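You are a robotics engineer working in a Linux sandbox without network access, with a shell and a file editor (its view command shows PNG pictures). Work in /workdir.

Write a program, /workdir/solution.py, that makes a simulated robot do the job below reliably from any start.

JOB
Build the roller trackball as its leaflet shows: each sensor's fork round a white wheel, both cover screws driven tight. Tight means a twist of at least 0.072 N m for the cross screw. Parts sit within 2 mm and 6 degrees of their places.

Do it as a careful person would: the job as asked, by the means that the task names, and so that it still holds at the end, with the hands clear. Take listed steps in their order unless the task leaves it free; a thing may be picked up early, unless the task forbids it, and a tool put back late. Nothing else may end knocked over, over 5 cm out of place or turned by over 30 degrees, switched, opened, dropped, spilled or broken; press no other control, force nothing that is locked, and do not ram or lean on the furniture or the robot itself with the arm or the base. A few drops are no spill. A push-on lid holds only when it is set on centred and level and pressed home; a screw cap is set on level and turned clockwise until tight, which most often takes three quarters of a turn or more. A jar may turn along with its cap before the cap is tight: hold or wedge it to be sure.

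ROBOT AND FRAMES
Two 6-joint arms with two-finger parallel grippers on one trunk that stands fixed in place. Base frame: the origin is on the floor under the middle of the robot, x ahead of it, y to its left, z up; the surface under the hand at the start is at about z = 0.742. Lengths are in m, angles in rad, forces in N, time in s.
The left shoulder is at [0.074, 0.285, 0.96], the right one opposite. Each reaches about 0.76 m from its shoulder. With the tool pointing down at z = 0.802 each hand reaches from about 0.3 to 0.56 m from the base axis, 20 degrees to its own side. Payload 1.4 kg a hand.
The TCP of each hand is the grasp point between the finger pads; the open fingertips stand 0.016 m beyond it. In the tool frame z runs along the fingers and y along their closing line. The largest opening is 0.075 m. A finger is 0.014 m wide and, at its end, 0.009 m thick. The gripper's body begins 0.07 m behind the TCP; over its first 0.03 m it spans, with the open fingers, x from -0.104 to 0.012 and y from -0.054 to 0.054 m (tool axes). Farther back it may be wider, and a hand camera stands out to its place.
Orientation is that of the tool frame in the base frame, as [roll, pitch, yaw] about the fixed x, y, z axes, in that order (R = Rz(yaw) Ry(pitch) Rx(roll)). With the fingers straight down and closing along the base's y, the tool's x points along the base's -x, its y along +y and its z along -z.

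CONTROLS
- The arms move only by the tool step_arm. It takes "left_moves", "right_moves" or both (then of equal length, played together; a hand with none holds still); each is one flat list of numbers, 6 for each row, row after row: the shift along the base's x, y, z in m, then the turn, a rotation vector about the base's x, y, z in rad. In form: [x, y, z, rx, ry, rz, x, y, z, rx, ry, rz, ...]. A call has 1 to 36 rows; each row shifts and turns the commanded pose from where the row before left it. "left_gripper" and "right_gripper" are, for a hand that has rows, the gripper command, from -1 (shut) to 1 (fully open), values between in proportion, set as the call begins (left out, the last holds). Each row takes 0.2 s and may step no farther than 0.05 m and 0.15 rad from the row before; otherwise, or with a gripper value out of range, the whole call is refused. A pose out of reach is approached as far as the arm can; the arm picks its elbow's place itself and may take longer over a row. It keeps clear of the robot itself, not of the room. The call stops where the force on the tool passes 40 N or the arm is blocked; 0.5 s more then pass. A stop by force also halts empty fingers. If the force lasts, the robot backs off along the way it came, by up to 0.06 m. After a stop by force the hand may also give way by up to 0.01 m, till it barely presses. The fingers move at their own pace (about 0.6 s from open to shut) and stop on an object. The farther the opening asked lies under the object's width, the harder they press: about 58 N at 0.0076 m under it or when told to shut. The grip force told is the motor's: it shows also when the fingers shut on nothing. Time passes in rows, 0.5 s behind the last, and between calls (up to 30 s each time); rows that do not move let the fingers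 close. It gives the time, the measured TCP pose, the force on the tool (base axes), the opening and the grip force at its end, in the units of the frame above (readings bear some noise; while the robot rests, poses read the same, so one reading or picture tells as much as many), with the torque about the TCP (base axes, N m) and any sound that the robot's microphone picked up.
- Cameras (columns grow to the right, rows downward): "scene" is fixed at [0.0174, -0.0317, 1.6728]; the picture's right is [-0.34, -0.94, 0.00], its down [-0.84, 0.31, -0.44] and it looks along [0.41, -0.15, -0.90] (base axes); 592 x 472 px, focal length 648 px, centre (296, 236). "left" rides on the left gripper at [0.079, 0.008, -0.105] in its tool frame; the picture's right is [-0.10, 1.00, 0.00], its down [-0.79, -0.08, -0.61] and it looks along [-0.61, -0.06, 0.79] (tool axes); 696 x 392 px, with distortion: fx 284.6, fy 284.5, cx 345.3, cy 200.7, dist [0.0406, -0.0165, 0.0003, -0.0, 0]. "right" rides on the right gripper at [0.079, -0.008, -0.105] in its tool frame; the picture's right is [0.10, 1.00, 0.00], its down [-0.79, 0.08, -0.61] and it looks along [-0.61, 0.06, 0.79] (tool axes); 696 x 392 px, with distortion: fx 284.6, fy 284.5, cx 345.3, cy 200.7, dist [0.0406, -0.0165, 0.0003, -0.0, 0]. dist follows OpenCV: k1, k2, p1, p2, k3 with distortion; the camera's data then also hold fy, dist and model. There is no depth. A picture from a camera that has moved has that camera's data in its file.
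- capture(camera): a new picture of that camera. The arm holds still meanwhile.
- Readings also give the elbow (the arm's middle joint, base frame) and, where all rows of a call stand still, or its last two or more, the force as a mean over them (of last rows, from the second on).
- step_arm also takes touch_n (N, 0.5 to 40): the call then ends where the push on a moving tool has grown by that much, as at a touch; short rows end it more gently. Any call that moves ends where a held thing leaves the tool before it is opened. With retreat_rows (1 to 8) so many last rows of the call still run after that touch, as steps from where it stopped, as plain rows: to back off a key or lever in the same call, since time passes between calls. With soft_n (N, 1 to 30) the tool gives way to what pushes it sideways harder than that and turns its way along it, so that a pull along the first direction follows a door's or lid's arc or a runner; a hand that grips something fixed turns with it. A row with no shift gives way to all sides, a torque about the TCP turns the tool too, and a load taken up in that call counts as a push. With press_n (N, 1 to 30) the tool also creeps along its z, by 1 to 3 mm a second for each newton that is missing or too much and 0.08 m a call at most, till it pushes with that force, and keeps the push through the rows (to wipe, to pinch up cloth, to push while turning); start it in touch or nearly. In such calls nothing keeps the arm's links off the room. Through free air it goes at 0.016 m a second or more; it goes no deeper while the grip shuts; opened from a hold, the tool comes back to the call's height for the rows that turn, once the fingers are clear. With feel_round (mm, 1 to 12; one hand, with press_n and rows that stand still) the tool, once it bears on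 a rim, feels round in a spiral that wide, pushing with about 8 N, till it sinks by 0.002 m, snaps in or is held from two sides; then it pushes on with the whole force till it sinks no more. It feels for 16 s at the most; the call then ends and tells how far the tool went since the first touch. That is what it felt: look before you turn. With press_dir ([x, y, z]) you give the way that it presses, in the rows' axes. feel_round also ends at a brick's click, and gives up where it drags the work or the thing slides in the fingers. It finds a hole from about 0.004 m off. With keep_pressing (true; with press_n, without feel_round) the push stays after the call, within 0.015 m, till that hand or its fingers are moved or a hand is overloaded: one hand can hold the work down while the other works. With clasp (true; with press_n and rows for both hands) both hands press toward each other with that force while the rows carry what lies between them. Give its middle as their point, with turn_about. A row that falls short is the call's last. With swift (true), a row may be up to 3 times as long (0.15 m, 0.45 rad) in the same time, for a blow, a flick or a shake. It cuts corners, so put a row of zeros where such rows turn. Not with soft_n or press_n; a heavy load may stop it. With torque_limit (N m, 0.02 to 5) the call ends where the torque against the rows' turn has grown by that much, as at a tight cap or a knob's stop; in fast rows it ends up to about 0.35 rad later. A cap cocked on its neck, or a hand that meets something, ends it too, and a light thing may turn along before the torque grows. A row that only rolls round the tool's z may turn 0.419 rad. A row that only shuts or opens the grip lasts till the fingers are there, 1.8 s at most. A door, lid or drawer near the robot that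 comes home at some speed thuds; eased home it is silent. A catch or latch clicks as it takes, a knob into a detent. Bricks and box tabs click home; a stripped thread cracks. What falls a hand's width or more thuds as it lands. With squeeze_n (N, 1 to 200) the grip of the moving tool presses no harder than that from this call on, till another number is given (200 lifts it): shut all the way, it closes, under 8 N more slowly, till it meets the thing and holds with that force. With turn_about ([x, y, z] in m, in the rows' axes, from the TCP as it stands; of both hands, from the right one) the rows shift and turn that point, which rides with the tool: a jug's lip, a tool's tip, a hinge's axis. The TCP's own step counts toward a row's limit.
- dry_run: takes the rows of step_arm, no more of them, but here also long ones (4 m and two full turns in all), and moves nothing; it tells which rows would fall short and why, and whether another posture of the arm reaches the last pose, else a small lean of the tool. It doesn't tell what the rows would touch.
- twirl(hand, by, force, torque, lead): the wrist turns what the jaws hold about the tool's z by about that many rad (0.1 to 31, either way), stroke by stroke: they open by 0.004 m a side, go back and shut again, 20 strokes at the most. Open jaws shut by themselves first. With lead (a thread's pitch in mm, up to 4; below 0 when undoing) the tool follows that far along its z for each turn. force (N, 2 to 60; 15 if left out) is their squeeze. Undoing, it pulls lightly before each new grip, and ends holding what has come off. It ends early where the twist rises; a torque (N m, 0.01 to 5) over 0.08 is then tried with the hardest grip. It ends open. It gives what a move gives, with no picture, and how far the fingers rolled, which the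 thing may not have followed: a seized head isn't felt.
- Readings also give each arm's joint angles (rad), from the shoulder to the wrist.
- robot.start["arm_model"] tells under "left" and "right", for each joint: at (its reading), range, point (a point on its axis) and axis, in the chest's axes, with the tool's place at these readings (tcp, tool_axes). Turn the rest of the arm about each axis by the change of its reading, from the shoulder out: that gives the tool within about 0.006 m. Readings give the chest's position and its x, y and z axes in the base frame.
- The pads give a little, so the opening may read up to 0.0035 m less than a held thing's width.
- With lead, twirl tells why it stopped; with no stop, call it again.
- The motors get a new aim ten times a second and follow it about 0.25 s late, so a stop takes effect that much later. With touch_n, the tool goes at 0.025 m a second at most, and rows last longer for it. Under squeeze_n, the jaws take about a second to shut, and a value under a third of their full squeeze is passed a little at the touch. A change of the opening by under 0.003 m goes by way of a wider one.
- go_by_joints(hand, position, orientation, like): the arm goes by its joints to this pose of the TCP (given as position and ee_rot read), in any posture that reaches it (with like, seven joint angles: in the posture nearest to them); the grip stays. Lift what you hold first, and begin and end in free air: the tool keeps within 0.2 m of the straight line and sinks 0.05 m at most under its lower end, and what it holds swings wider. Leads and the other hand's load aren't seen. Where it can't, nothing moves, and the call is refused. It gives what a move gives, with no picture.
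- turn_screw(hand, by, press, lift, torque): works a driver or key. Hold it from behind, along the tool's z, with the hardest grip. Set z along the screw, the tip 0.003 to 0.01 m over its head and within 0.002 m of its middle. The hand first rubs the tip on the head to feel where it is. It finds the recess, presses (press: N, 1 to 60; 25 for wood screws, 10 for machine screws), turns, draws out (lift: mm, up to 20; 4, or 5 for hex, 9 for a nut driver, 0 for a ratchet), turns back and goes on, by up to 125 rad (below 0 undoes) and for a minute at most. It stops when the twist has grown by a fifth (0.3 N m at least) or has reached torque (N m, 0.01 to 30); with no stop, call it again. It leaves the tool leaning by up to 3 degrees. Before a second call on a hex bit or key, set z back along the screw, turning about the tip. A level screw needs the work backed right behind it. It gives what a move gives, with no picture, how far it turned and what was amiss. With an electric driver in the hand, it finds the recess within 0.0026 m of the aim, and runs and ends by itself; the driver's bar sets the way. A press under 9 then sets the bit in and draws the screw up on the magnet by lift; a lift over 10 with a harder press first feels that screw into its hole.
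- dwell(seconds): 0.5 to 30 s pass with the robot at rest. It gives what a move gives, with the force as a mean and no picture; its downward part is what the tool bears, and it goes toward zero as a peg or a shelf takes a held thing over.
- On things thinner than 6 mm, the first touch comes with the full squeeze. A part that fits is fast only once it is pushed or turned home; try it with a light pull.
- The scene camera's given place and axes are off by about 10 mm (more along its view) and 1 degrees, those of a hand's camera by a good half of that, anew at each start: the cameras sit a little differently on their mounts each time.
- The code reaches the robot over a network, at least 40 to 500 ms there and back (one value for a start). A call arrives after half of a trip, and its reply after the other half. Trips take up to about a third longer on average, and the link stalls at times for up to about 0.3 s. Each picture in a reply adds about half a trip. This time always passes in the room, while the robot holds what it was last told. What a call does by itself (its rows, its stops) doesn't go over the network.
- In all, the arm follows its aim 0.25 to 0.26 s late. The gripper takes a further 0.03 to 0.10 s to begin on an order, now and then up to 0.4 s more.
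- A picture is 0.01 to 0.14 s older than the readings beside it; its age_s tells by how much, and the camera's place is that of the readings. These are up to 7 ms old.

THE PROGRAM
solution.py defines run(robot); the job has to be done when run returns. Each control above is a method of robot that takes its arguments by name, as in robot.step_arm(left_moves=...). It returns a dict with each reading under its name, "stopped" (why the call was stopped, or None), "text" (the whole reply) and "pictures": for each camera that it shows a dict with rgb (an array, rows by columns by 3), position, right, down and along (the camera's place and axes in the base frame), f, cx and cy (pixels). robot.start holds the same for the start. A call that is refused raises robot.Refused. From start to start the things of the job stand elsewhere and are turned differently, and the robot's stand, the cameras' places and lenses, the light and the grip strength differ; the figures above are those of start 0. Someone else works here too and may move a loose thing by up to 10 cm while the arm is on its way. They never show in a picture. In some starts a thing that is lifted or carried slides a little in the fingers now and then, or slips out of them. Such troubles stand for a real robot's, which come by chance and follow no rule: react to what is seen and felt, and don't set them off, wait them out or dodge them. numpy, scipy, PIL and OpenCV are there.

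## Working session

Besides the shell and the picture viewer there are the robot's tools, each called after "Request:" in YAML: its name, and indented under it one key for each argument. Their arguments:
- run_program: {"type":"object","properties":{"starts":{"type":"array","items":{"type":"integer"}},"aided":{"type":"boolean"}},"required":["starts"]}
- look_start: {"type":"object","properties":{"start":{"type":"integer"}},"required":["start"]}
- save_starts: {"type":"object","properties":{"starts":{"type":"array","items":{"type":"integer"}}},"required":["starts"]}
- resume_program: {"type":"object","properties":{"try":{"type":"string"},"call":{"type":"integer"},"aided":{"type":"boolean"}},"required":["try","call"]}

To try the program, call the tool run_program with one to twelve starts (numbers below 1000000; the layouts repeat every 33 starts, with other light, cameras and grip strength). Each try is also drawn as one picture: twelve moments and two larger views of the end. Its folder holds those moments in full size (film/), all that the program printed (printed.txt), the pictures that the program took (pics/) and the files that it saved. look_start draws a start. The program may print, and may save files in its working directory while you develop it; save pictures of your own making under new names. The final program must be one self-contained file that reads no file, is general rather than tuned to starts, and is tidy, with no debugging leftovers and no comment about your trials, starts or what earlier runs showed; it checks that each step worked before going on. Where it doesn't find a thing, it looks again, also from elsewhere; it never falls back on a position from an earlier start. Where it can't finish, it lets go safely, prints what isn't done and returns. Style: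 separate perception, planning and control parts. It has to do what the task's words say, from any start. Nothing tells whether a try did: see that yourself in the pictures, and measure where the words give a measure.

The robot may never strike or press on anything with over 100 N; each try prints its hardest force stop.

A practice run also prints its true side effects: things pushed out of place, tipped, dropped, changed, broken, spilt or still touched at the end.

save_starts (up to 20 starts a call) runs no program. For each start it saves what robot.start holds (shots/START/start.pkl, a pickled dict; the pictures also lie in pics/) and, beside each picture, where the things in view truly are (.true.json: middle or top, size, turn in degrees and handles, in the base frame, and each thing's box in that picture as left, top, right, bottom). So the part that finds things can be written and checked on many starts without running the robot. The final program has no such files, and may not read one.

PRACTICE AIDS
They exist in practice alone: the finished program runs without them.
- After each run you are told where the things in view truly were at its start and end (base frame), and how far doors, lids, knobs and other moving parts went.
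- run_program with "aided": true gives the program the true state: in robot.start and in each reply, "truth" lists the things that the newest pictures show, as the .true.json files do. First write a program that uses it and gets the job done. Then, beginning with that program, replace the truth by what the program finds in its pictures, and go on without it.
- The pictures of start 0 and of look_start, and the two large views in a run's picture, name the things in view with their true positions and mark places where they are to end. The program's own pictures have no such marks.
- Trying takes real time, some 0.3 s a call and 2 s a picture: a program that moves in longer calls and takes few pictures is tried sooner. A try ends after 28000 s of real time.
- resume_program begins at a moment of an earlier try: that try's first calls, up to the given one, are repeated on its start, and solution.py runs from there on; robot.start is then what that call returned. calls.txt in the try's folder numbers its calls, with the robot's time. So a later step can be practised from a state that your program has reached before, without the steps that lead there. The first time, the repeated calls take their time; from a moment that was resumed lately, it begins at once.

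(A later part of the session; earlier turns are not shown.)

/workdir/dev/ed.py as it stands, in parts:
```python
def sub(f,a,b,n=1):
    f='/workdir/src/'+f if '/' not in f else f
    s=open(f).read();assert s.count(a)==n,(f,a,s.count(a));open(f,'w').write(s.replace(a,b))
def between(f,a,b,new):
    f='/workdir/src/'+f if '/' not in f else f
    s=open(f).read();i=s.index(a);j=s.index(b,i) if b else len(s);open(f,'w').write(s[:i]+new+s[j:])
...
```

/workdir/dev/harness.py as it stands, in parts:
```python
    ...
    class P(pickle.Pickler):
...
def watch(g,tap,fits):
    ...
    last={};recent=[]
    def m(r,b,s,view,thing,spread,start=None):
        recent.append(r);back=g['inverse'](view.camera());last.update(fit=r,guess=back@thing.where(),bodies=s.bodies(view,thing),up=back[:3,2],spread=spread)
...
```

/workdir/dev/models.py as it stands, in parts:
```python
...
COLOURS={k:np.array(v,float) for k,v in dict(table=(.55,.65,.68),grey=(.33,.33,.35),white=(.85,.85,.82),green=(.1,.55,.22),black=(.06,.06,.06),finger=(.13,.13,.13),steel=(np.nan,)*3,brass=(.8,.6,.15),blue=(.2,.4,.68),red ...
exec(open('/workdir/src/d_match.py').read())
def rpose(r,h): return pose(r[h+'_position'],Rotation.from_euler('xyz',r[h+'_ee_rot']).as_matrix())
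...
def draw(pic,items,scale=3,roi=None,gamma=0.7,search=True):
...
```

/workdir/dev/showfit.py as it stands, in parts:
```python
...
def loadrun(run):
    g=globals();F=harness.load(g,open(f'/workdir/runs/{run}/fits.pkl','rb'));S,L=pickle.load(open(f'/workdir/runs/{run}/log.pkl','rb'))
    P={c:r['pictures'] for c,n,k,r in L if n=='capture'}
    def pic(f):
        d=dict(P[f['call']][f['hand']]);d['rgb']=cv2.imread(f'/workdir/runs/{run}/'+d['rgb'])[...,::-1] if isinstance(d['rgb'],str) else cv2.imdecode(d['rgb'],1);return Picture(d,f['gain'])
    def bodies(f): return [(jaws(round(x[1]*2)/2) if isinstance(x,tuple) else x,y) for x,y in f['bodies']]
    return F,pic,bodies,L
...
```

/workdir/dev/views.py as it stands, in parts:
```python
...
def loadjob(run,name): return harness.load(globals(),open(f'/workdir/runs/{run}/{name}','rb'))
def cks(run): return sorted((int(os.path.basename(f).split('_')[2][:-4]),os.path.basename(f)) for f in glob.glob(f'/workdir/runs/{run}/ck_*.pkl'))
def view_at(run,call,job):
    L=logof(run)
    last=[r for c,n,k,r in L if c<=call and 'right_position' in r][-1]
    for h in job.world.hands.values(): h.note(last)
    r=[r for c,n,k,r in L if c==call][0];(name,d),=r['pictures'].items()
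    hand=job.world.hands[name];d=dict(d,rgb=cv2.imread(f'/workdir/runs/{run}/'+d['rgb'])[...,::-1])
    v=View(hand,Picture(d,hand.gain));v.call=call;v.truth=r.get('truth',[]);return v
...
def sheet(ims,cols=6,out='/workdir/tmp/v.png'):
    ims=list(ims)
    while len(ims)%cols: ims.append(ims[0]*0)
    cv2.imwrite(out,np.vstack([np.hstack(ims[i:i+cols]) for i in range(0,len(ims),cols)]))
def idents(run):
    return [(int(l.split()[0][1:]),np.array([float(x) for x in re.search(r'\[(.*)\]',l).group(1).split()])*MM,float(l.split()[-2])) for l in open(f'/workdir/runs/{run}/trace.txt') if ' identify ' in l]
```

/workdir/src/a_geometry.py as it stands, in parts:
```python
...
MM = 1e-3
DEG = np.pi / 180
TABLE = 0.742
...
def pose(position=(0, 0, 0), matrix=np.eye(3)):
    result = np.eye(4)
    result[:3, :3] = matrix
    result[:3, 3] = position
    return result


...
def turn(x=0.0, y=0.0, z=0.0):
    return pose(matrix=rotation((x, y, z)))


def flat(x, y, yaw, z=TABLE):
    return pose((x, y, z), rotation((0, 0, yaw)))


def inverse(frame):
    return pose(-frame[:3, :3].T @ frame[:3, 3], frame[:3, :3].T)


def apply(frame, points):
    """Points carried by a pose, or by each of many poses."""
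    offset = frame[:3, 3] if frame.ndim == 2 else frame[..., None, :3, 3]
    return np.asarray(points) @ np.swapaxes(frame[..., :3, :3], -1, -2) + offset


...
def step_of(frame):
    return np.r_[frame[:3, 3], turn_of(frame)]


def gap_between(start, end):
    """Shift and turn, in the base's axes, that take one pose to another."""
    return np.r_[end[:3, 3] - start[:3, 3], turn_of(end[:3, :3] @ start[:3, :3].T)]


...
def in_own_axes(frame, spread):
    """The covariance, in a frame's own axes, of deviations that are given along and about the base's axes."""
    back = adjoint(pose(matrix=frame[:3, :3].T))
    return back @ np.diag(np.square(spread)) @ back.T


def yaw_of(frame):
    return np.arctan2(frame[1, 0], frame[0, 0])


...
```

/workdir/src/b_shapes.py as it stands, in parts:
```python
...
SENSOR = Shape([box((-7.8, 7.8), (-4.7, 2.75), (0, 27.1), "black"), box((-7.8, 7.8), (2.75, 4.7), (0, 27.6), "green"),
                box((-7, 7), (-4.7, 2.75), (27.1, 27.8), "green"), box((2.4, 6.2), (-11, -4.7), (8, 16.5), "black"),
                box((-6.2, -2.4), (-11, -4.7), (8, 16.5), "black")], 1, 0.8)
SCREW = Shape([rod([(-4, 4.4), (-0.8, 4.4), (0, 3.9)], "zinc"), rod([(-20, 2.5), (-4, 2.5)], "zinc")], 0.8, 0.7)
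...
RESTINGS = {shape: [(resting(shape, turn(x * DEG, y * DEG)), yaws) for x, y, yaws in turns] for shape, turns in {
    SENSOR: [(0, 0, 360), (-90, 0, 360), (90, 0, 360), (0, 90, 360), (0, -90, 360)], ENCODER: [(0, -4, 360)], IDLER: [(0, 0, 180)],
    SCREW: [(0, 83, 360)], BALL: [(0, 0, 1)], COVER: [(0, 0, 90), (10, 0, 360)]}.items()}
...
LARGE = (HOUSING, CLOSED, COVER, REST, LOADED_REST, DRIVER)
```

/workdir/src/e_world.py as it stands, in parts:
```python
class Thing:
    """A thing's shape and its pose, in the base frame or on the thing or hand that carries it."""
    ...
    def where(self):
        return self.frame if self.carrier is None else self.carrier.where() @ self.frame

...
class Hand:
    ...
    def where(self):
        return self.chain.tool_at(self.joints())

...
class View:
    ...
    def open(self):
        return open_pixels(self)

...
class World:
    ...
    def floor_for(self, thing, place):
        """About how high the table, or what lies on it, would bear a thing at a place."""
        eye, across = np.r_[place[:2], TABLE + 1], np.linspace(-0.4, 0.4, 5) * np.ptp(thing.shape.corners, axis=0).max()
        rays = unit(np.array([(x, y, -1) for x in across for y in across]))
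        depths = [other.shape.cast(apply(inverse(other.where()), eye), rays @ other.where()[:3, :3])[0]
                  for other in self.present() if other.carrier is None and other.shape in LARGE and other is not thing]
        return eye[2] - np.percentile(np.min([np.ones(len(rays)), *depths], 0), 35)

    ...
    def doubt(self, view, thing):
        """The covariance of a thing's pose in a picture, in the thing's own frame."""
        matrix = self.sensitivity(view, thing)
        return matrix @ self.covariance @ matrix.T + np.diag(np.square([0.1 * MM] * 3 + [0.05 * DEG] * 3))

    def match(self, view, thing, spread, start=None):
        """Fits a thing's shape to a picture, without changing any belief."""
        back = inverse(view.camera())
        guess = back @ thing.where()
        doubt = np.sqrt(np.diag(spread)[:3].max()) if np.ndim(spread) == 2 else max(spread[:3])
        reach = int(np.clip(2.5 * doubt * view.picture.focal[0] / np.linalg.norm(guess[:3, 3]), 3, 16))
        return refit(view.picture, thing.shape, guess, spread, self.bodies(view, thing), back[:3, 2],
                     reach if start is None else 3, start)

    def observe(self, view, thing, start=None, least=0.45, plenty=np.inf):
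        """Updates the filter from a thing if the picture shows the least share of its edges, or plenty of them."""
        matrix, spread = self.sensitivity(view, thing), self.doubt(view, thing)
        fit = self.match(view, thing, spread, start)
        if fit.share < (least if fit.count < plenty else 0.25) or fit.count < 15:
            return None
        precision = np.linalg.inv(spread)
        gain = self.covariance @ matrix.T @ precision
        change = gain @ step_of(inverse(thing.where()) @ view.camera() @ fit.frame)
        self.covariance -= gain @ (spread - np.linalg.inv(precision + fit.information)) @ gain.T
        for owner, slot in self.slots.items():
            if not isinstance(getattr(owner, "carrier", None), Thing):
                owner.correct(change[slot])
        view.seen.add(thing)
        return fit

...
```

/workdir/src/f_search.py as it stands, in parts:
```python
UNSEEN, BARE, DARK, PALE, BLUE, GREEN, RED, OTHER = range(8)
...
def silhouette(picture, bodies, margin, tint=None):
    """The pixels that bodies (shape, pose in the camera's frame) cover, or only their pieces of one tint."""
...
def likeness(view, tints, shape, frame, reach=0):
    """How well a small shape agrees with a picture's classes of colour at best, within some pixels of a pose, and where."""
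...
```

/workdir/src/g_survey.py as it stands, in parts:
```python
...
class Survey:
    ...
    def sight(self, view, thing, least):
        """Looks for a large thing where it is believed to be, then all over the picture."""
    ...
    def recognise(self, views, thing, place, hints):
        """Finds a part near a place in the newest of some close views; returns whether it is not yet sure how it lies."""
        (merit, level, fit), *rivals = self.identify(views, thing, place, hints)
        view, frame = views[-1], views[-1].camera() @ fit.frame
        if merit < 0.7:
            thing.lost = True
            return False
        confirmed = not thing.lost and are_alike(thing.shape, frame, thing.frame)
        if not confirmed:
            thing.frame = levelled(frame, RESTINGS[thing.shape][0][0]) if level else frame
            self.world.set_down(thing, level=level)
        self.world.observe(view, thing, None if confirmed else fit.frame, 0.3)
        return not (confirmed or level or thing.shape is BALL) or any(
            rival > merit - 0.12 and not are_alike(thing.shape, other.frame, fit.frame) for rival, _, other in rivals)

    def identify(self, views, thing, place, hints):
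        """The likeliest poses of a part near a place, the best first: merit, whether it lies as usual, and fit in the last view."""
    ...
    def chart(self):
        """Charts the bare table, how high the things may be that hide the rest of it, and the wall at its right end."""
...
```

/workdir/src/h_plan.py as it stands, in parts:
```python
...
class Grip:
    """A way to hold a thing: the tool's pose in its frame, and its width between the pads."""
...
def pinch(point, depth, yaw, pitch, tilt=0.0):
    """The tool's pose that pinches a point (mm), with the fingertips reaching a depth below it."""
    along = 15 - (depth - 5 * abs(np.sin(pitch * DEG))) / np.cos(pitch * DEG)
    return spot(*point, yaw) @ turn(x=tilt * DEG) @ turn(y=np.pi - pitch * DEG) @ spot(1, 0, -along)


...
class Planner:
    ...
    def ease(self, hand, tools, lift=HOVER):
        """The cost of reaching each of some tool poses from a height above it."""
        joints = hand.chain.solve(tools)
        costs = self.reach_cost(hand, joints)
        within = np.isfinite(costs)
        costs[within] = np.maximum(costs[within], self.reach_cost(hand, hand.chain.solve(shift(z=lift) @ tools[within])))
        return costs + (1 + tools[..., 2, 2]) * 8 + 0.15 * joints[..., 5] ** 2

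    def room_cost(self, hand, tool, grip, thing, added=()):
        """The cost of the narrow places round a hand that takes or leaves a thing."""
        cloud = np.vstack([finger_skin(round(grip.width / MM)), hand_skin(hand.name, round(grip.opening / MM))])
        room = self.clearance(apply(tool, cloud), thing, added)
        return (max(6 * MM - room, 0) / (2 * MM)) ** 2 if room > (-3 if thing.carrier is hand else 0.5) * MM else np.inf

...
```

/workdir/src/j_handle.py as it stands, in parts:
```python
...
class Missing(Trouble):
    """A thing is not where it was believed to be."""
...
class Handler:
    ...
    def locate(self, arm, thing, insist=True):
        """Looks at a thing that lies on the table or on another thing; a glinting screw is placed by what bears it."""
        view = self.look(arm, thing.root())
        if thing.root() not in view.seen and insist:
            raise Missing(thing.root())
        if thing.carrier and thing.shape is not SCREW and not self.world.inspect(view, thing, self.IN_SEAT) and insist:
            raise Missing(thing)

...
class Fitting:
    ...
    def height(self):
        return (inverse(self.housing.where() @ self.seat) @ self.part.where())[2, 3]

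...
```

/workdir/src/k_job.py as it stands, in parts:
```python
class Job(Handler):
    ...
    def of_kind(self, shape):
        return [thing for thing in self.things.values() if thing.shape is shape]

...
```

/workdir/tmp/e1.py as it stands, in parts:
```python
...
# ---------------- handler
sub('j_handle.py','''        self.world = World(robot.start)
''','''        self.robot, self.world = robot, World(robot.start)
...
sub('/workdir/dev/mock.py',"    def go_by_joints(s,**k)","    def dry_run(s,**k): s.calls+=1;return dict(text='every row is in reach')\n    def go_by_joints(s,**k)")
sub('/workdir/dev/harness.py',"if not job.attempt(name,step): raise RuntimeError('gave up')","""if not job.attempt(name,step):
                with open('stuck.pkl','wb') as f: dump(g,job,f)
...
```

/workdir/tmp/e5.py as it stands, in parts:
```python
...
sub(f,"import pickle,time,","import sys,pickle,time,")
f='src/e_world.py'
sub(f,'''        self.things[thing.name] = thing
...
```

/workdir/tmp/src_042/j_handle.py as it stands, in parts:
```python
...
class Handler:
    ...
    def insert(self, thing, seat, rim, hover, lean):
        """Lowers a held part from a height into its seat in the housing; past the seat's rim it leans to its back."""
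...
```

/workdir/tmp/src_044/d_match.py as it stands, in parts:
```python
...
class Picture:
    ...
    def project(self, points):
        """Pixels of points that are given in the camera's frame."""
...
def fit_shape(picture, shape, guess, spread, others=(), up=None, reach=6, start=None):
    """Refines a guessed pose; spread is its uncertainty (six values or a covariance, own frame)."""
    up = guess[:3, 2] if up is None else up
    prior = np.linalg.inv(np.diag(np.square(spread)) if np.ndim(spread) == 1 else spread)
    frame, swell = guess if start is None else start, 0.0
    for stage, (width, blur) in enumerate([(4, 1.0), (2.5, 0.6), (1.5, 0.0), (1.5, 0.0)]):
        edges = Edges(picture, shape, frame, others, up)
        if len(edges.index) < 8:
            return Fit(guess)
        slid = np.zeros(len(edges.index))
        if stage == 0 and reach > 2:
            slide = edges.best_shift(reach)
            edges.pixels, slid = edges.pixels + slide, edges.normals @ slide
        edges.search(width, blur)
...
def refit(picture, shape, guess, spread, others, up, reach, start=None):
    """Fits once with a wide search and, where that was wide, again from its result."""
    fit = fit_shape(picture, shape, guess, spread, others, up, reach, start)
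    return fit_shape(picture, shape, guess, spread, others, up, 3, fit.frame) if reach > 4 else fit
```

View /workdir/tmp/v.png

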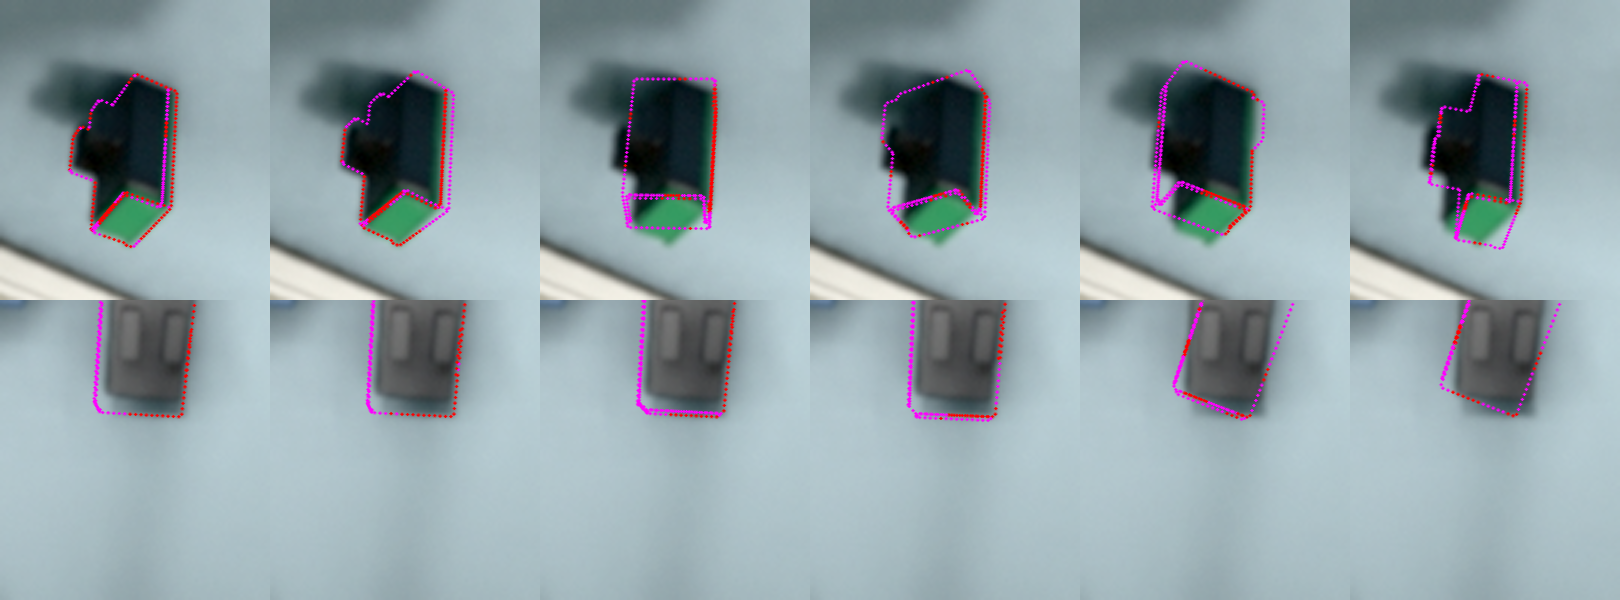

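```bash
cd /workdir && python - <<'E'
import sys;sys.path.insert(0,'dev')
from ed import *
between('g_survey.py','    def identify(','    def chart(','''    def identify(self, views, thing, place, hints):
        """The likeliest poses of a part near a place, the best first: merit, whether it lies as usual, and fit in the last view."""
        world, shape, cameras = self.world, thing.shape, np.array([view.camera() for view in views])
        charts = [np.where(silhouette(view.picture, [body for body in world.bodies(view, thing) if body[0] not in LARGE], 1),
                           np.uint8(UNSEEN), view.tints) for view in views]

        def sketch_at(frames, reach):
            """The mean likeness near a pose for each view, and the poses at which it is found."""
            scores, frames = zip(*(likeness(view, tints, shape, inverse(camera) @ frame, reach)
                                   for view, tints, camera, frame in zip(views, charts, cameras, frames)))
            return np.mean(scores), cameras @ frames

        def best_of(tries):
            return max((sketch_at(frames, 4) for frames in tries), key=lambda entry: entry[0])[1]

        def set_on(floor, frames):
            """The poses moved along their lines of sight until the part's lowest point is at a height."""
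            corners = apply(frames, shape.corners)
            sights = corners.mean(1) - cameras[:, :3, 3]
            return np.array([pose(sight * (floor - lowest) / sight[2]) for sight, lowest in zip(sights, corners[..., 2].min(1))]) @ frames

        floor, trials = world.floor_for(thing, place), []
        sketches = [(index > 0, *sketch_at([flat(*place[:2], yaw * DEG, floor) @ lying] * len(views), 70))
                    for index, (lying, yaws) in enumerate(RESTINGS[shape]) for yaw in range(0, yaws, 10)]
        for rare, _, frames in sorted(sketches, key=lambda entry: 0.06 * entry[0] - entry[1]):
            if len(trials) < 7 and all(np.linalg.norm(gap_between(trial[2][0], frames[0])[3:]) > 0.25 for trial in trials):
                floor = world.floor_for(thing, apply(frames[-1], shape.corners).mean(0))
                level = not rare and floor < TABLE + MM
                frames = best_of(set_on(floor + height * MM, frames) for height in ((0,) if level else (0, -5, 5, 10)))
                trials.append((rare, level, best_of(frames @ turn(*frames[0, 2, :3] * yaw * DEG) for yaw in (0, -2, 2, -4, 4))))
        found = []
        for rare, level, frames in trials + [(False, False, [hint] * len(views)) for hint in hints]:
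            merits = []
            for view, tints, frame in zip(views, charts, frames):
                trial = Thing(thing.name, shape, frame)
                spread = world.doubt(view, trial) + in_own_axes(frame, self.LEVEL if level else self.LEANING)
                fit = world.match(view, trial, spread, inverse(view.camera()) @ frame)
                merits.append(min(likeness(view, tints, shape, fit.frame)[0] + 0.3 * min(fit.share, 1.1), 0.3 + 1.2 * fit.share))
            found.append((np.mean(merits) - 0.06 * rare, level, fit))
        return sorted(found, key=lambda entry: -entry[0])

''')
E
python tmp/t72.py
cat > tmp/t75.py <<'E'
# likeness at hover views: right pose vs flipped
import sys,time;sys.path.insert(0,'/workdir/dev')
from views import *
from showfit import loadrun
for r in sorted(glob.glob('/workdir/runs/043_*')):
    run=os.path.basename(r);job=loadjob(run,cks(run)[1][1]);F,pic,bodies,L=loadrun(run);out=[]
    tr=open(f'/workdir/runs/{run}/trace.txt').read()
    for f in F:
        if f['name'].startswith('sensor') and f"#{f['call']} obs {f['name']} ok" in tr and f"#{f['call']} identify" not in tr:
            v=view_at(run,f['call'],job)
            out.append(f"{f['call']}:{likeness(v,v.tints,SENSOR,f['frame'])[0]:.2f}/{max(likeness(v,v.tints,SENSOR,f['frame']@turn(z=a*np.pi/2),6)[0] for a in (1,2,3)):.2f}")
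    print(run[9:],*out[:12])
E
python tmp/t75.py
```

```text
100 39:1.03/0.66 y1 | 42:1.01/0.75 y-1 2.0s
105 70:1.02/0.76 y4 | 73:1.21/0.78 y-1 | 346:1.03/0.81 y-2 2.0s
108 39:1.09/0.72 y1 | 42:1.11/0.67 y0 1.8s
110 39:1.17/1.08 y3 | 42:1.11/1.03 y-1 | 47:neg0.62 | 83:1.15/0.79 y-1 2.1s
115 41:0.92/0.72 y2 | 46:neg0.44 | 51:neg0.63 | 56:neg0.51 | 90:0.56/0.48 y-69 | 95:neg0.53 | 98:neg0.57 2.7s
116 37:1.16/0.90 y-1 | 40:1.14/0.75 y-1 2.4s
118 39:0.93/0.56 y-1 | 42:1.07/0.82 y-1 | 241:0.99/0.84 y3 | 278:1.02/0.82 y1 | 332:0.89/0.85 y6 | 371:1.01/0.82 y0 | 423:neg0.64 | 488:neg0.53 | 522:neg0.58 | 525:neg0.46 | 530:1.07/0.82 y-1 | 535:neg0.55 | 571:neg0.42 2.6s
120 42:1.02/0.84 y2 | 48:1.03/0.66 y-0 2.1s
121 39:1.09/0.75 y-0 | 42:1.16/0.77 y-1 2.6s
123 39:1.12/0.57 y-3 | 42:1.00/0.76 y-1 | 203:0.99/0.90 y-4 | 248:1.08/0.87 y-3 | 253:neg0.52 | 289:1.02/0.86 y-2 | 292:0.99/0.94 y-4 | 297:neg0.66 | 367:0.95/0.81 y-1 | 372:neg0.48 | 377:neg0.45 | 380:0.95/0.95 y-2 | 383:neg0.42 | 419:1.07/0.88 y-3 | 424:neg0.55 | 460:1.00/0.92 y-3 | 465:neg0.64 1.8s
124 39:1.03/0.92 y2 | 42:1.15/0.95 y-0 | 480:0.73/0.63 y13 1.5s
128 39:1.18/0.74 y-1 | 42:1.17/0.76 y-1 1.6s
100 enc 0.81/0.54 [ 9.32  0.08 -7.24  0.58 -3.   -0.73] 1.1s | idl 0.86/0.61 [  9.72  -0.84  -8.83  -6.41   1.55 177.39] 0.9s
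105 enc 0.94/0.50 [ 5.08  0.45 -4.4   0.59 -2.57 -0.97] 1.2s | idl 1.02/0.66 [  -0.65    0.42    0.68   -1.47    1.38 -179.94] 1.1s
118 enc 0.94/0.50 [ 5.22 -0.42 -4.88  0.01 -2.93 -0.87] 1.2s | idl 0.91/0.53 [ 5.09  0.18 -4.96  1.93 -2.62  0.05] 1.0s
120 enc 0.90/0.64 [ 4.04 -0.5  -3.49  2.22 -2.15 -0.15] 1.3s | idl 1.00/0.66 [ 4.93  1.31 -4.38 -0.89 -1.95  0.05] 0.8s
124 enc 0.86/0.47 [ 6.21  0.02 -6.41  1.13 -4.06  1.22] 1.2s | idl 1.00/0.67 [  4.94   1.1   -4.67  -3.19   4.41 179.48] 0.9s
128 enc 0.96/0.53 [ 4.62  0.29 -4.53 -0.24 -2.97  0.2 ] 1.1s | idl 1.03/0.68 [ 0.92  0.34 -0.86 -2.51 -0.14 -0.44] 0.9s
100 165:0.85/0.55 167:0.78/0.50 179:0.58/0.53 182:0.51/0.53 187:0.63/0.55 190:0.54/0.55 196:0.64/0.56 199:0.52/0.55 205:0.61/0.54 208:0.50/0.51 223:0.86/0.54 225:0.78/0.49
105 189:0.26/0.77 191:0.13/0.71 308:-0.49/0.45 351:0.56/0.55 353:0.62/0.36 364:0.69/0.55 367:0.70/0.52 381:0.84/0.55 383:0.72/0.50 399:0.90/0.55 402:0.87/0.55 404:0.78/0.49
108 150:0.83/0.52 152:0.73/0.48 164:0.60/0.52 167:0.40/0.48 181:0.75/0.37 183:0.69/0.25 195:0.46/0.40 198:0.36/0.38
110
115 214:0.75/0.23 216:0.58/0.10 229:0.56/0.56
116 163:0.86/0.52 165:0.81/0.48 176:0.49/0.47 179:0.33/0.44 193:0.86/0.59 195:0.76/0.50 204:0.52/0.23 207:0.49/0.31
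118 166:0.78/0.25 168:0.70/0.11 182:0.47/0.39 185:0.32/0.37 281:0.45/0.42 283:0.60/0.37 374:0.65/0.37 376:0.62/0.31
120 168:0.74/0.31 170:0.69/0.24 180:0.49/0.42 183:0.45/0.42 196:0.52/0.47 198:0.35/0.34 211:0.71/0.49 216:0.67/0.42 218:0.57/0.40 228:0.46/0.43 231:0.33/0.40
121 194:0.89/0.58 196:0.81/0.54 210:0.69/0.32 213:0.59/0.45 228:0.79/0.23 230:0.73/0.12 241:0.71/0.35 244:0.66/0.47 250:0.70/0.36 253:0.64/0.51
123 159:0.77/0.29 161:0.69/0.23 206:0.03/0.35 302:0.72/0.48 304:0.69/0.41 314:0.43/0.32 317:0.35/0.27
124 159:0.34/0.73 161:0.10/0.71 483:0.87/0.57 485:0.77/0.51 496:0.71/0.63 499:0.47/0.49 504:0.69/0.61 507:0.48/0.51 520:0.73/0.49 522:0.67/0.31 535:0.63/0.38 538:0.55/0.32
128 156:0.86/0.54 158:0.78/0.48 170:0.57/0.29 173:0.46/0.40 187:0.76/0.40 189:0.67/0.32 200:0.50/0.23 203:0.36/0.21 210:0.53/0.24 213:0.34/0.20
```

```bash
cd /workdir && cat > tmp/t74.py <<'E'
import sys,time;sys.path.insert(0,'/workdir/dev')
from views import *
ims=[]
for run,cc in (('043_start124',480),('043_start118',332)):
  job=loadjob(run,[k for k in cks(run) if k[0]<cc][-1][1])
  for t in job.of_kind(SENSOR): t.lost=True
  for c,pl,sh in idents(run):
    if c==cc:
        v=view_at(run,c,job);o=job.survey.identify([v],job.things['sensor 1'],pl,[])
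        print(np.sqrt(np.diag(job.world.doubt(v,Thing('x',SENSOR,flat(*pl[:2],0)))))/np.array([MM]*3+[DEG]*3))
        for m,l,f in o[:6]:
            print(c,f'{m:.2f}',l,f'{f.share:.2f}',step_of(v.camera()@f.frame)/np.array([MM]*3+[DEG]*3))
            px=v.picture.project(o[0][2].frame[:3,3]).astype(int);ims.append(draw(v.picture,[(SENSOR,f.frame,inverse(v.camera())[:3,2])],3,[px[0]-45,px[1]-35,px[0]+45,px[1]+65]))
sheet(ims,6)
E
python tmp/t74.py
```

```text
[1.13 1.11 0.37 0.15 0.15 0.32]
480 0.73 True 0.40 [ 296.49 -332.56  742.29    0.28   -0.61  102.86]
480 0.63 True 0.39 [ 294.76 -334.21  743.55    0.63   -0.67   74.85]
480 0.59 True 0.35 [ 296.65 -335.99  742.      1.45    0.04   89.36]
480 0.59 True 0.24 [ 295.86 -334.37  742.32   -0.74   -0.68   54.77]
480 0.57 True 0.23 [ 297.73 -333.82  742.     -0.36   -0.32  124.98]
480 0.49 True 0.16 [ 297.86 -335.76  742.37    0.62    0.69   32.45]
[2.13 1.68 2.   0.18 0.32 0.24]
332 0.89 True 0.49 [ 583.53 -129.89  741.8     0.21   -1.2     8.01]
332 0.85 True 0.62 [ 581.11 -130.88  742.32   -0.67    0.2    -3.91]
332 0.80 True 0.42 [ 582.18 -131.41  740.5    -1.37   -0.79  -59.18]
332 0.80 True 0.45 [ 581.9  -131.71  741.64   -0.2    -0.54  -27.4 ]
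332 0.74 True 0.37 [ 580.62 -131.89  742.13   -0.24   -0.36  -53.04]
332 0.60 True 0.26 [ 581.87 -134.49  740.89    0.19    0.55  -83.13]
```

View /workdir/tmp/v.png

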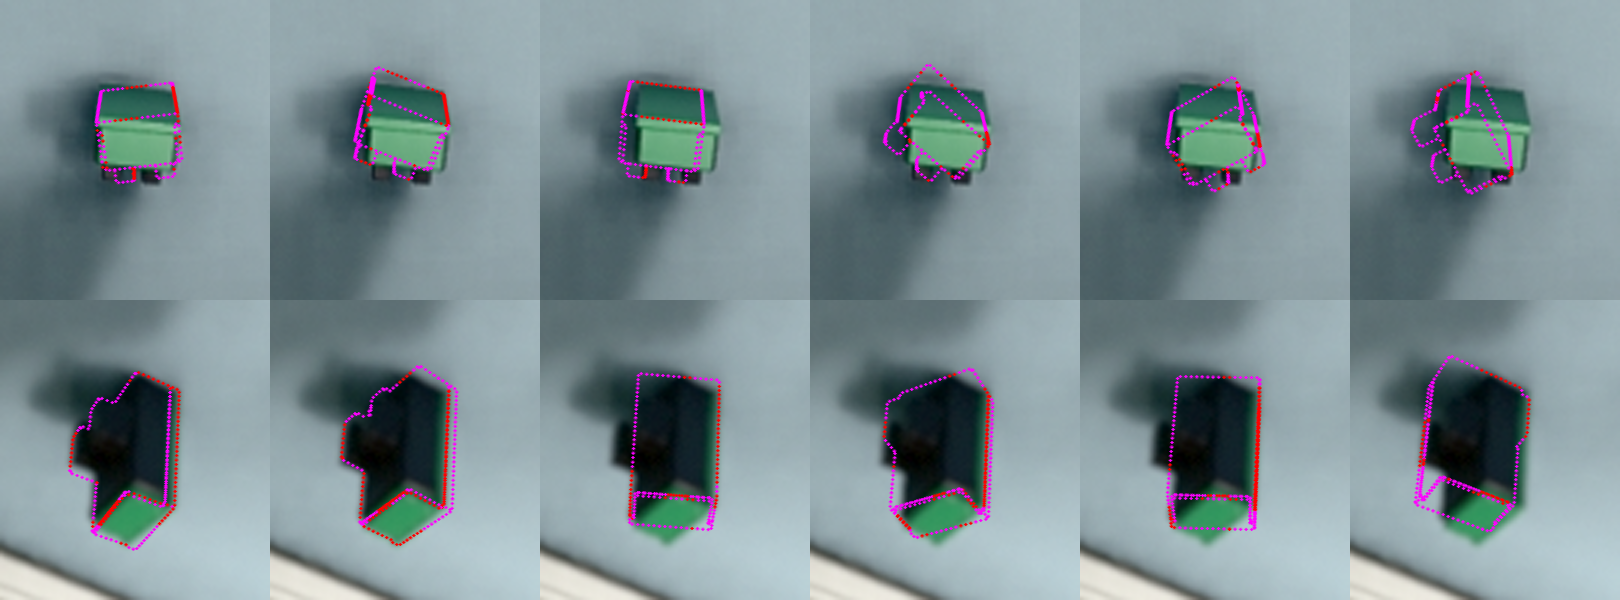

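```bash
cd /workdir && python - <<'E'
import sys;sys.path.insert(0,'dev')
from ed import *
sub('d_match.py',"enumerate([(4, 1.0), (2.5, 0.6), (1.5, 0.0), (1.5, 0.0)]):","enumerate([(4, 1.0) if reach else (2, 0.6), (2.5, 0.6), (1.5, 0.0), (1.5, 0.0)]):")
between('e_world.py','    def match(','    def observe(','''    def match(self, view, thing, spread, start=None, reach=3):
        """Fits a thing's shape to a picture, from where it is believed to be or from a pose near it; no belief changes."""
        back = inverse(view.camera())
        guess = back @ thing.where()
        if start is None:
            doubt = np.sqrt(np.diag(spread)[:3].max()) if np.ndim(spread) == 2 else max(spread[:3])
            reach = int(np.clip(2.5 * doubt * view.picture.focal[0] / np.linalg.norm(guess[:3, 3]), 3, 16))
        return refit(view.picture, thing.shape, guess, spread, self.bodies(view, thing), back[:3, 2], reach, start)

''')
sub('e_world.py',"        fit = self.match(view, thing, spread, start)\n","        fit = self.match(view, thing, spread, start, 0)\n")
between('g_survey.py','''        found = []
        for rare, level, frames in trials''','    def chart(','''        found = []
        for rare, level, frames in trials + [(False, False, [hint] * len(views)) for hint in hints]:
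            merits, fits = zip(*(self.judge(view, tints, Thing(thing.name, shape, frame), level)
                                 for view, tints, frame in zip(views, charts, frames)))
            found.append((np.mean(merits) - 0.06 * rare, level, fits[-1]))
        return sorted(found, key=lambda entry: -entry[0])

    def judge(self, view, tints, trial, level):
        """The merit, by colours and edges, of the best fit near a part's pose; and that fit."""
        spread = self.world.doubt(view, trial) + in_own_axes(trial.frame, self.LEVEL if level else self.LEANING)
        fits = [self.world.match(view, trial, spread, inverse(view.camera()) @ trial.frame, reach) for reach in (0, 3)]
        return max(((min(likeness(view, tints, trial.shape, fit.frame)[0] + 0.3 * min(fit.share, 1.1), 0.3 + 1.2 * fit.share), fit)
                    for fit in fits), key=lambda entry: entry[0])

''')
sub('g_survey.py',"""        self.world.observe(view, thing, None if confirmed else fit.frame, 0.3)
""","""        self.world.observe(view, thing, pose(fit.frame[:3, 3], (inverse(view.camera()) @ thing.frame)[:3, :3]) if confirmed else fit.frame, 0.3)
""")
sub('j_handle.py',"""        if thing.carrier and thing.shape is not SCREW and not""","""        if thing.shape is SENSOR and thing.carrier is None and insist:
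            scores = [likeness(view, view.tints, SENSOR, inverse(view.camera()) @ thing.where() @ turn(z=yaw * DEG), 5)[0] for yaw in (0, 90, 180, 270)]
            if scores[0] < max(0.35, max(scores) - 0.12):
                raise Missing(thing)
        if thing.carrier and thing.shape is not SCREW and not""")
sub('/workdir/dev/harness.py',"def m(r,b,s,view,thing,spread,start=None):","def m(r,b,s,view,thing,spread,start=None,reach=3):")
E
python tmp/t72.py | head -12
```

```text
100 39:1.03/0.71 y1 | 42:1.01/0.75 y-1 3.5s
105 70:1.04/0.76 y4 | 73:1.21/0.99 y-1 | 346:1.03/0.81 y-2 3.5s
108 39:1.09/0.72 y1 | 42:1.11/0.67 y0 3.6s
110 39:1.17/1.08 y3 | 42:1.11/1.03 y-1 | 47:neg0.62 | 83:1.15/0.80 y-1 3.7s
115 41:0.93/0.80 y0 | 46:neg0.44 | 51:neg0.63 | 56:neg0.51 | 90:0.56/0.48 y-69 | 95:neg0.53 | 98:neg0.57 3.9s
116 37:1.16/0.90 y-1 | 40:1.14/0.79 y-1 3.6s
118 39:0.93/0.59 y-1 | 42:1.07/0.82 y-1 | 241:0.99/0.84 y3 | 278:1.02/0.82 y1 | 332:1.00/0.80 y-2 | 371:1.01/0.89 y-0 | 423:neg0.65 | 488:neg0.53 | 522:neg0.58 | 525:neg0.53 | 530:1.07/0.89 y-1 | 535:neg0.55 | 571:neg0.42 3.5s
120 42:1.02/0.84 y2 | 48:1.03/0.66 y-0 3.0s
121 39:1.09/0.75 y-0 | 42:1.16/0.85 y-1 2.9s
123 39:1.12/0.57 y-3 | 42:1.00/0.77 y-1 | 203:0.99/0.87 y-4 | 248:1.08/0.88 y-3 | 253:neg0.52 | 289:1.08/0.87 y-3 | 292:0.99/0.99 y-4 | 297:neg0.66 | 367:0.95/0.81 y-1 | 372:neg0.48 | 377:neg0.45 | 380:0.97/0.95 y-0 | 383:neg0.42 | 419:1.07/0.88 y-3 | 424:neg0.55 | 460:1.00/0.88 y-3 | 465:neg0.64 2.5s
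124 39:1.03/0.96 y2 | 42:1.15/0.95 y-0 | 480:0.98/0.73 y0 2.7s
128 39:1.18/0.74 y-1 | 42:1.17/0.76 y-1 2.5s
```

```bash
cd /workdir && sed -i 's/if merit < 0.7:/if merit < 0.74:/' src/g_survey.py && cat dev/mock.py && cat dev/layout.py && cat > tmp/t76.py <<'E'
import sys,time;sys.path.insert(0,'/workdir/dev')
from views import *
for run in ('043_start115',):
    job=loadjob(run,'stuck.pkl');P=job.planner
    print([(t.name,t.where()[:3,3],yaw_of(t.where())/DEG,t.lost) for t in job.of_kind(SENSOR)])
    s=[t for t in job.of_kind(SENSOR) if t.carrier is None][0]
    for place in ((0.188,-0.134),(0.18,-0.134),(0.195,-0.134)):
      print(place)
      for hn,hand in job.world.hands.items():
        best=[]
        for yaw in range(0,360,15):
          row=[]
          for pitch in (-40,-30,-20,-10,0,10,20,30,40):
            for tilt in (-24,-12,0,12,24):
                tool=flat(*place,0)@pinch((0,0,24),3.75,yaw,pitch,tilt);g=Grip(None,0.016,0.023)
                c=P.ease(hand,tool[None])[0]
                if c<12: c+=P.room_cost(hand,tool,g,s)
                if c<12: row.append((round(c,1),pitch,tilt))
          if row: best.append((yaw,min(row),min([r for r in row if r[2]==0],default=None)))
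        print(hn,best)
E
python tmp/t76.py | sed 's/np.float64//g'
```

```text
"""Runs the job offline on perfect perception and no contact: catches code errors and planning dead ends.
usage: mock.py [first_step:last_step] 5 7 036_start3 ...   (a number = layout from the truth, a run = its surveyed beliefs)"""
import sys;sys.path.insert(0,'/workdir/dev')
import lib,harness,layout as LY,time,traceback
from lib import *
g=vars(lib)
class Robot:
    class Refused(Exception): pass
    def __init__(s,start): s.start=start;s.calls=0;s.rows=0;s.stand=1
    def bind(s,job): s.job=job;s.cmd={n:a.command for n,a in job.arms.items()};s.read={n:a.hand.read for n,a in job.arms.items()};s.w={n:a.hand.opening for n,a in job.arms.items()}
    def reply(s):
        r=dict(stopped=None);s.calls+=1
        for n,a in s.job.arms.items():
            T=a.chain.tool_at(s.read[n]);r[n+'_position']=T[:3,3];r[n+'_ee_rot']=Rotation.from_matrix(T[:3,:3]).as_euler('xyz');r[n+'_width']=s.w[n]
        return r
    def step_arm(s,**k):
        for n,a in s.job.arms.items():
            for row in np.reshape(k.get(n+'_moves',[]),(-1,6)):
                assert np.linalg.norm(row[:3])<=.05 and np.linalg.norm(row[3:])<=.15;s.rows+=1
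                s.cmd[n]=moved_by(s.cmd[n],row);q=a.chain.solve(s.cmd[n]);c,b=np.array([Arm.CENTRES,Arm.BANDS])+a.loaded(q[None])[0];q=q-c-a.bearing(q[None])[0]
                s.read[n]=np.clip(s.read[n],q-b,q+b)
                P=apply(s.cmd[n],hand_skin(n,round(s.w[n]/MM)));s.stand=min(getattr(s,'stand',1),np.maximum(P[:,0]-.17,P[:,2]-.862).min())
            if n+'_gripper' in k: s.w[n]=.0375*(k[n+'_gripper']+1)
        return s.reply()
    def dry_run(s,**k): s.calls+=1;return dict(text='every row is in reach')
    def go_by_joints(s,**k): return s.reply()
def grasp(s,grip): s.robot.w[s.name]=grip.width-MM;s.set_jaws(None);return True
Arm.grasp=grasp
Arm.view=lambda s:View(s.hand,s.hand.first_picture)
Arm.pressing=lambda s,force,joints,point=None:np.zeros_like(joints)
World.match=lambda s,view,thing,spread,start=None:Fit(inverse(view.camera())@thing.where(),np.diag(1/np.square([3e-4]*3+[5e-3]*3)),.8,300)
_st=Screwing.stroke
Screwing.stroke=lambda s:(_st(s),setattr(s,'n',getattr(s,'n',0)+1),s.n>1)[2]
def make(a):
    if '_' in a:
        R=Robot(None);job=harness.load(g,open(glob.glob(f'/workdir/runs/{a}/ck_1_*.pkl')[0],'rb'),R)
    else:
        R=Robot(shot(int(a)));job=Job(R);W,S,P=LY.layout(int(a));job.things.clear();job.things.update(W.things);job.survey.heights,job.survey.bare,job.survey.wall=S.heights,S.bare,S.wall
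        for t in W.things.values():
            if t.carrier is None: job.world.set_down(t)
    R.bind(job);return job,R
if __name__=='__main__':
    A=sys.argv[1:];lo,hi=map(int,A.pop(0).split(':')) if ':' in A[0] else (1,99)
    for a in A:
        job,R=make(a);t0=time.time();notes=[];g['print']=lambda *x:notes.append(' '.join(x)[:90])
        ot,ow=job.take,job.watchers;seq=[]
        job.take=lambda h,t,*x:(seq.append(h.name[0]+':'+t.name[:3]) if t.carrier is not h else 0,ot(h,t,*x))[1]
        job.watchers=lambda *x:(lambda r:(seq.append('SOLO') if len(r)<2 else 0,r)[1])(ow(*x))
        try:
            for i,(n,step) in enumerate(job.steps()):
                if lo<=i<=hi and not job.attempt(n,step): notes.append('GAVE UP');break
        except Exception: notes.append(traceback.format_exc()[-700:])
        H=job.things['housing'].where()
        print(a,f'({H[0,3]:.2f},{H[1,3]:.2f},{yaw_of(H)/DEG:.0f}) calls {R.calls} rows {R.rows} stand {R.stand/MM:.0f} cpu {time.time()-t0:.0f}',' '.join(seq),*dict.fromkeys(notes),sep=' | ',flush=True)
from lib import *
def layout(s):
    """world + planner from the truth of a start"""
    st=shot(s);W=World(st);T=truths(s);S=Survey(W);N={t['name']:t for t in T}
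    def put(n,sh,F): t=W.things[n]=Thing(n,sh,F);W.set_down(t);return t
    def fl(t): return flat(*t['centre'][:2],t['yaw']*DEG)
    put('housing',HOUSING,fl(N['trackball housing']));put('cover',COVER,fl(N['trackball cover']))
    if 'blue screwdriver' in N: put('screwdriver',DRIVER,fl(N['blue screwdriver'])@LYING_DRIVER)
    e=N.get('brass idler roller')
    R=levelled(flat(*e['centre'][:2],(e['yaw']+90)*DEG)@inverse(ROLLER_RESTS[2]))
    if np.sin(yaw_of(R))>0: R=levelled(flat(*e['centre'][:2],(e['yaw']-90)*DEG)@inverse(ROLLER_RESTS[2]))
    rest=put('rest',REST,R)
    for n,sh,f in zip(('encoder 1','encoder 2','idler','screw 1','screw 2'),(ENCODER,ENCODER,IDLER,SCREW,SCREW),ROLLER_RESTS+SCREW_RESTS): W.things[n]=Thing(n,sh,f,rest)
    put('ball',BALL,shift(*N['red ball']['centre']))
    for i,t in enumerate([t for t in T if 'sensor' in t['name']][:2]): put(f'sensor {i+1}',SENSOR,fl(t))
    P=CHART.places(np.indices(CHART.size).transpose(1,2,0));L=apply(inverse(R),np.dstack([P,P[...,:1]*0+TABLE]))
    S.heights=np.clip(2.75*(L[...,1]-.052-.06),0,.27)*(P[...,1]>R[1,3]-.3)
    S.heights=np.maximum(S.heights,.06*((P[...,1]>.23)&(P[...,0]>.42)))
    for t in T:
        if 'tray' in t['name']: S.heights=np.maximum(S.heights,.04*(np.linalg.norm(P-t['centre'][:2],axis=2)<.035))
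    S.bare=(S.heights==0)&(P[...,0]>W.things['housing'].frame[0,3]-.09)&(P[...,1]<.12)&(P[...,1]>-.5)
    S.wall=-.5
    return W,S,Planner(W,S)
[('sensor 1', array([ 0.37, -0.01,  0.75]), (-12.132427650214106), False), ('sensor 2', array([0.45, 0.29, 0.74]), (-110.00588777511605), False)]
(0.188, -0.134)
left [(0, ((3.6), -10, 0), ((3.6), -10, 0)), (345, ((4.2), -20, -12), None)]
right [(0, ((2.3), -20, 0), ((2.3), -20, 0)), (345, ((2.7), -20, 0), ((2.7), -20, 0))]
(0.18, -0.134)
left []
right [(0, ((3.6), -10, 0), ((3.6), -10, 0)), (345, ((7.8), -20, -24), None)]
(0.195, -0.134)
left [(0, ((2.1), -10, 0), ((2.1), -10, 0)), (345, ((2.4), -10, 0), ((2.4), -10, 0))]
right [(0, ((2.5), -20, 0), ((2.5), -20, 0)), (15, ((2.9), -20, 0), ((2.9), -20, 0)), (330, ((3.2), -10, -12), ((3.6), -20, 0)), (345, ((2.0), -20, -12), ((2.4), -20, 0))]
```

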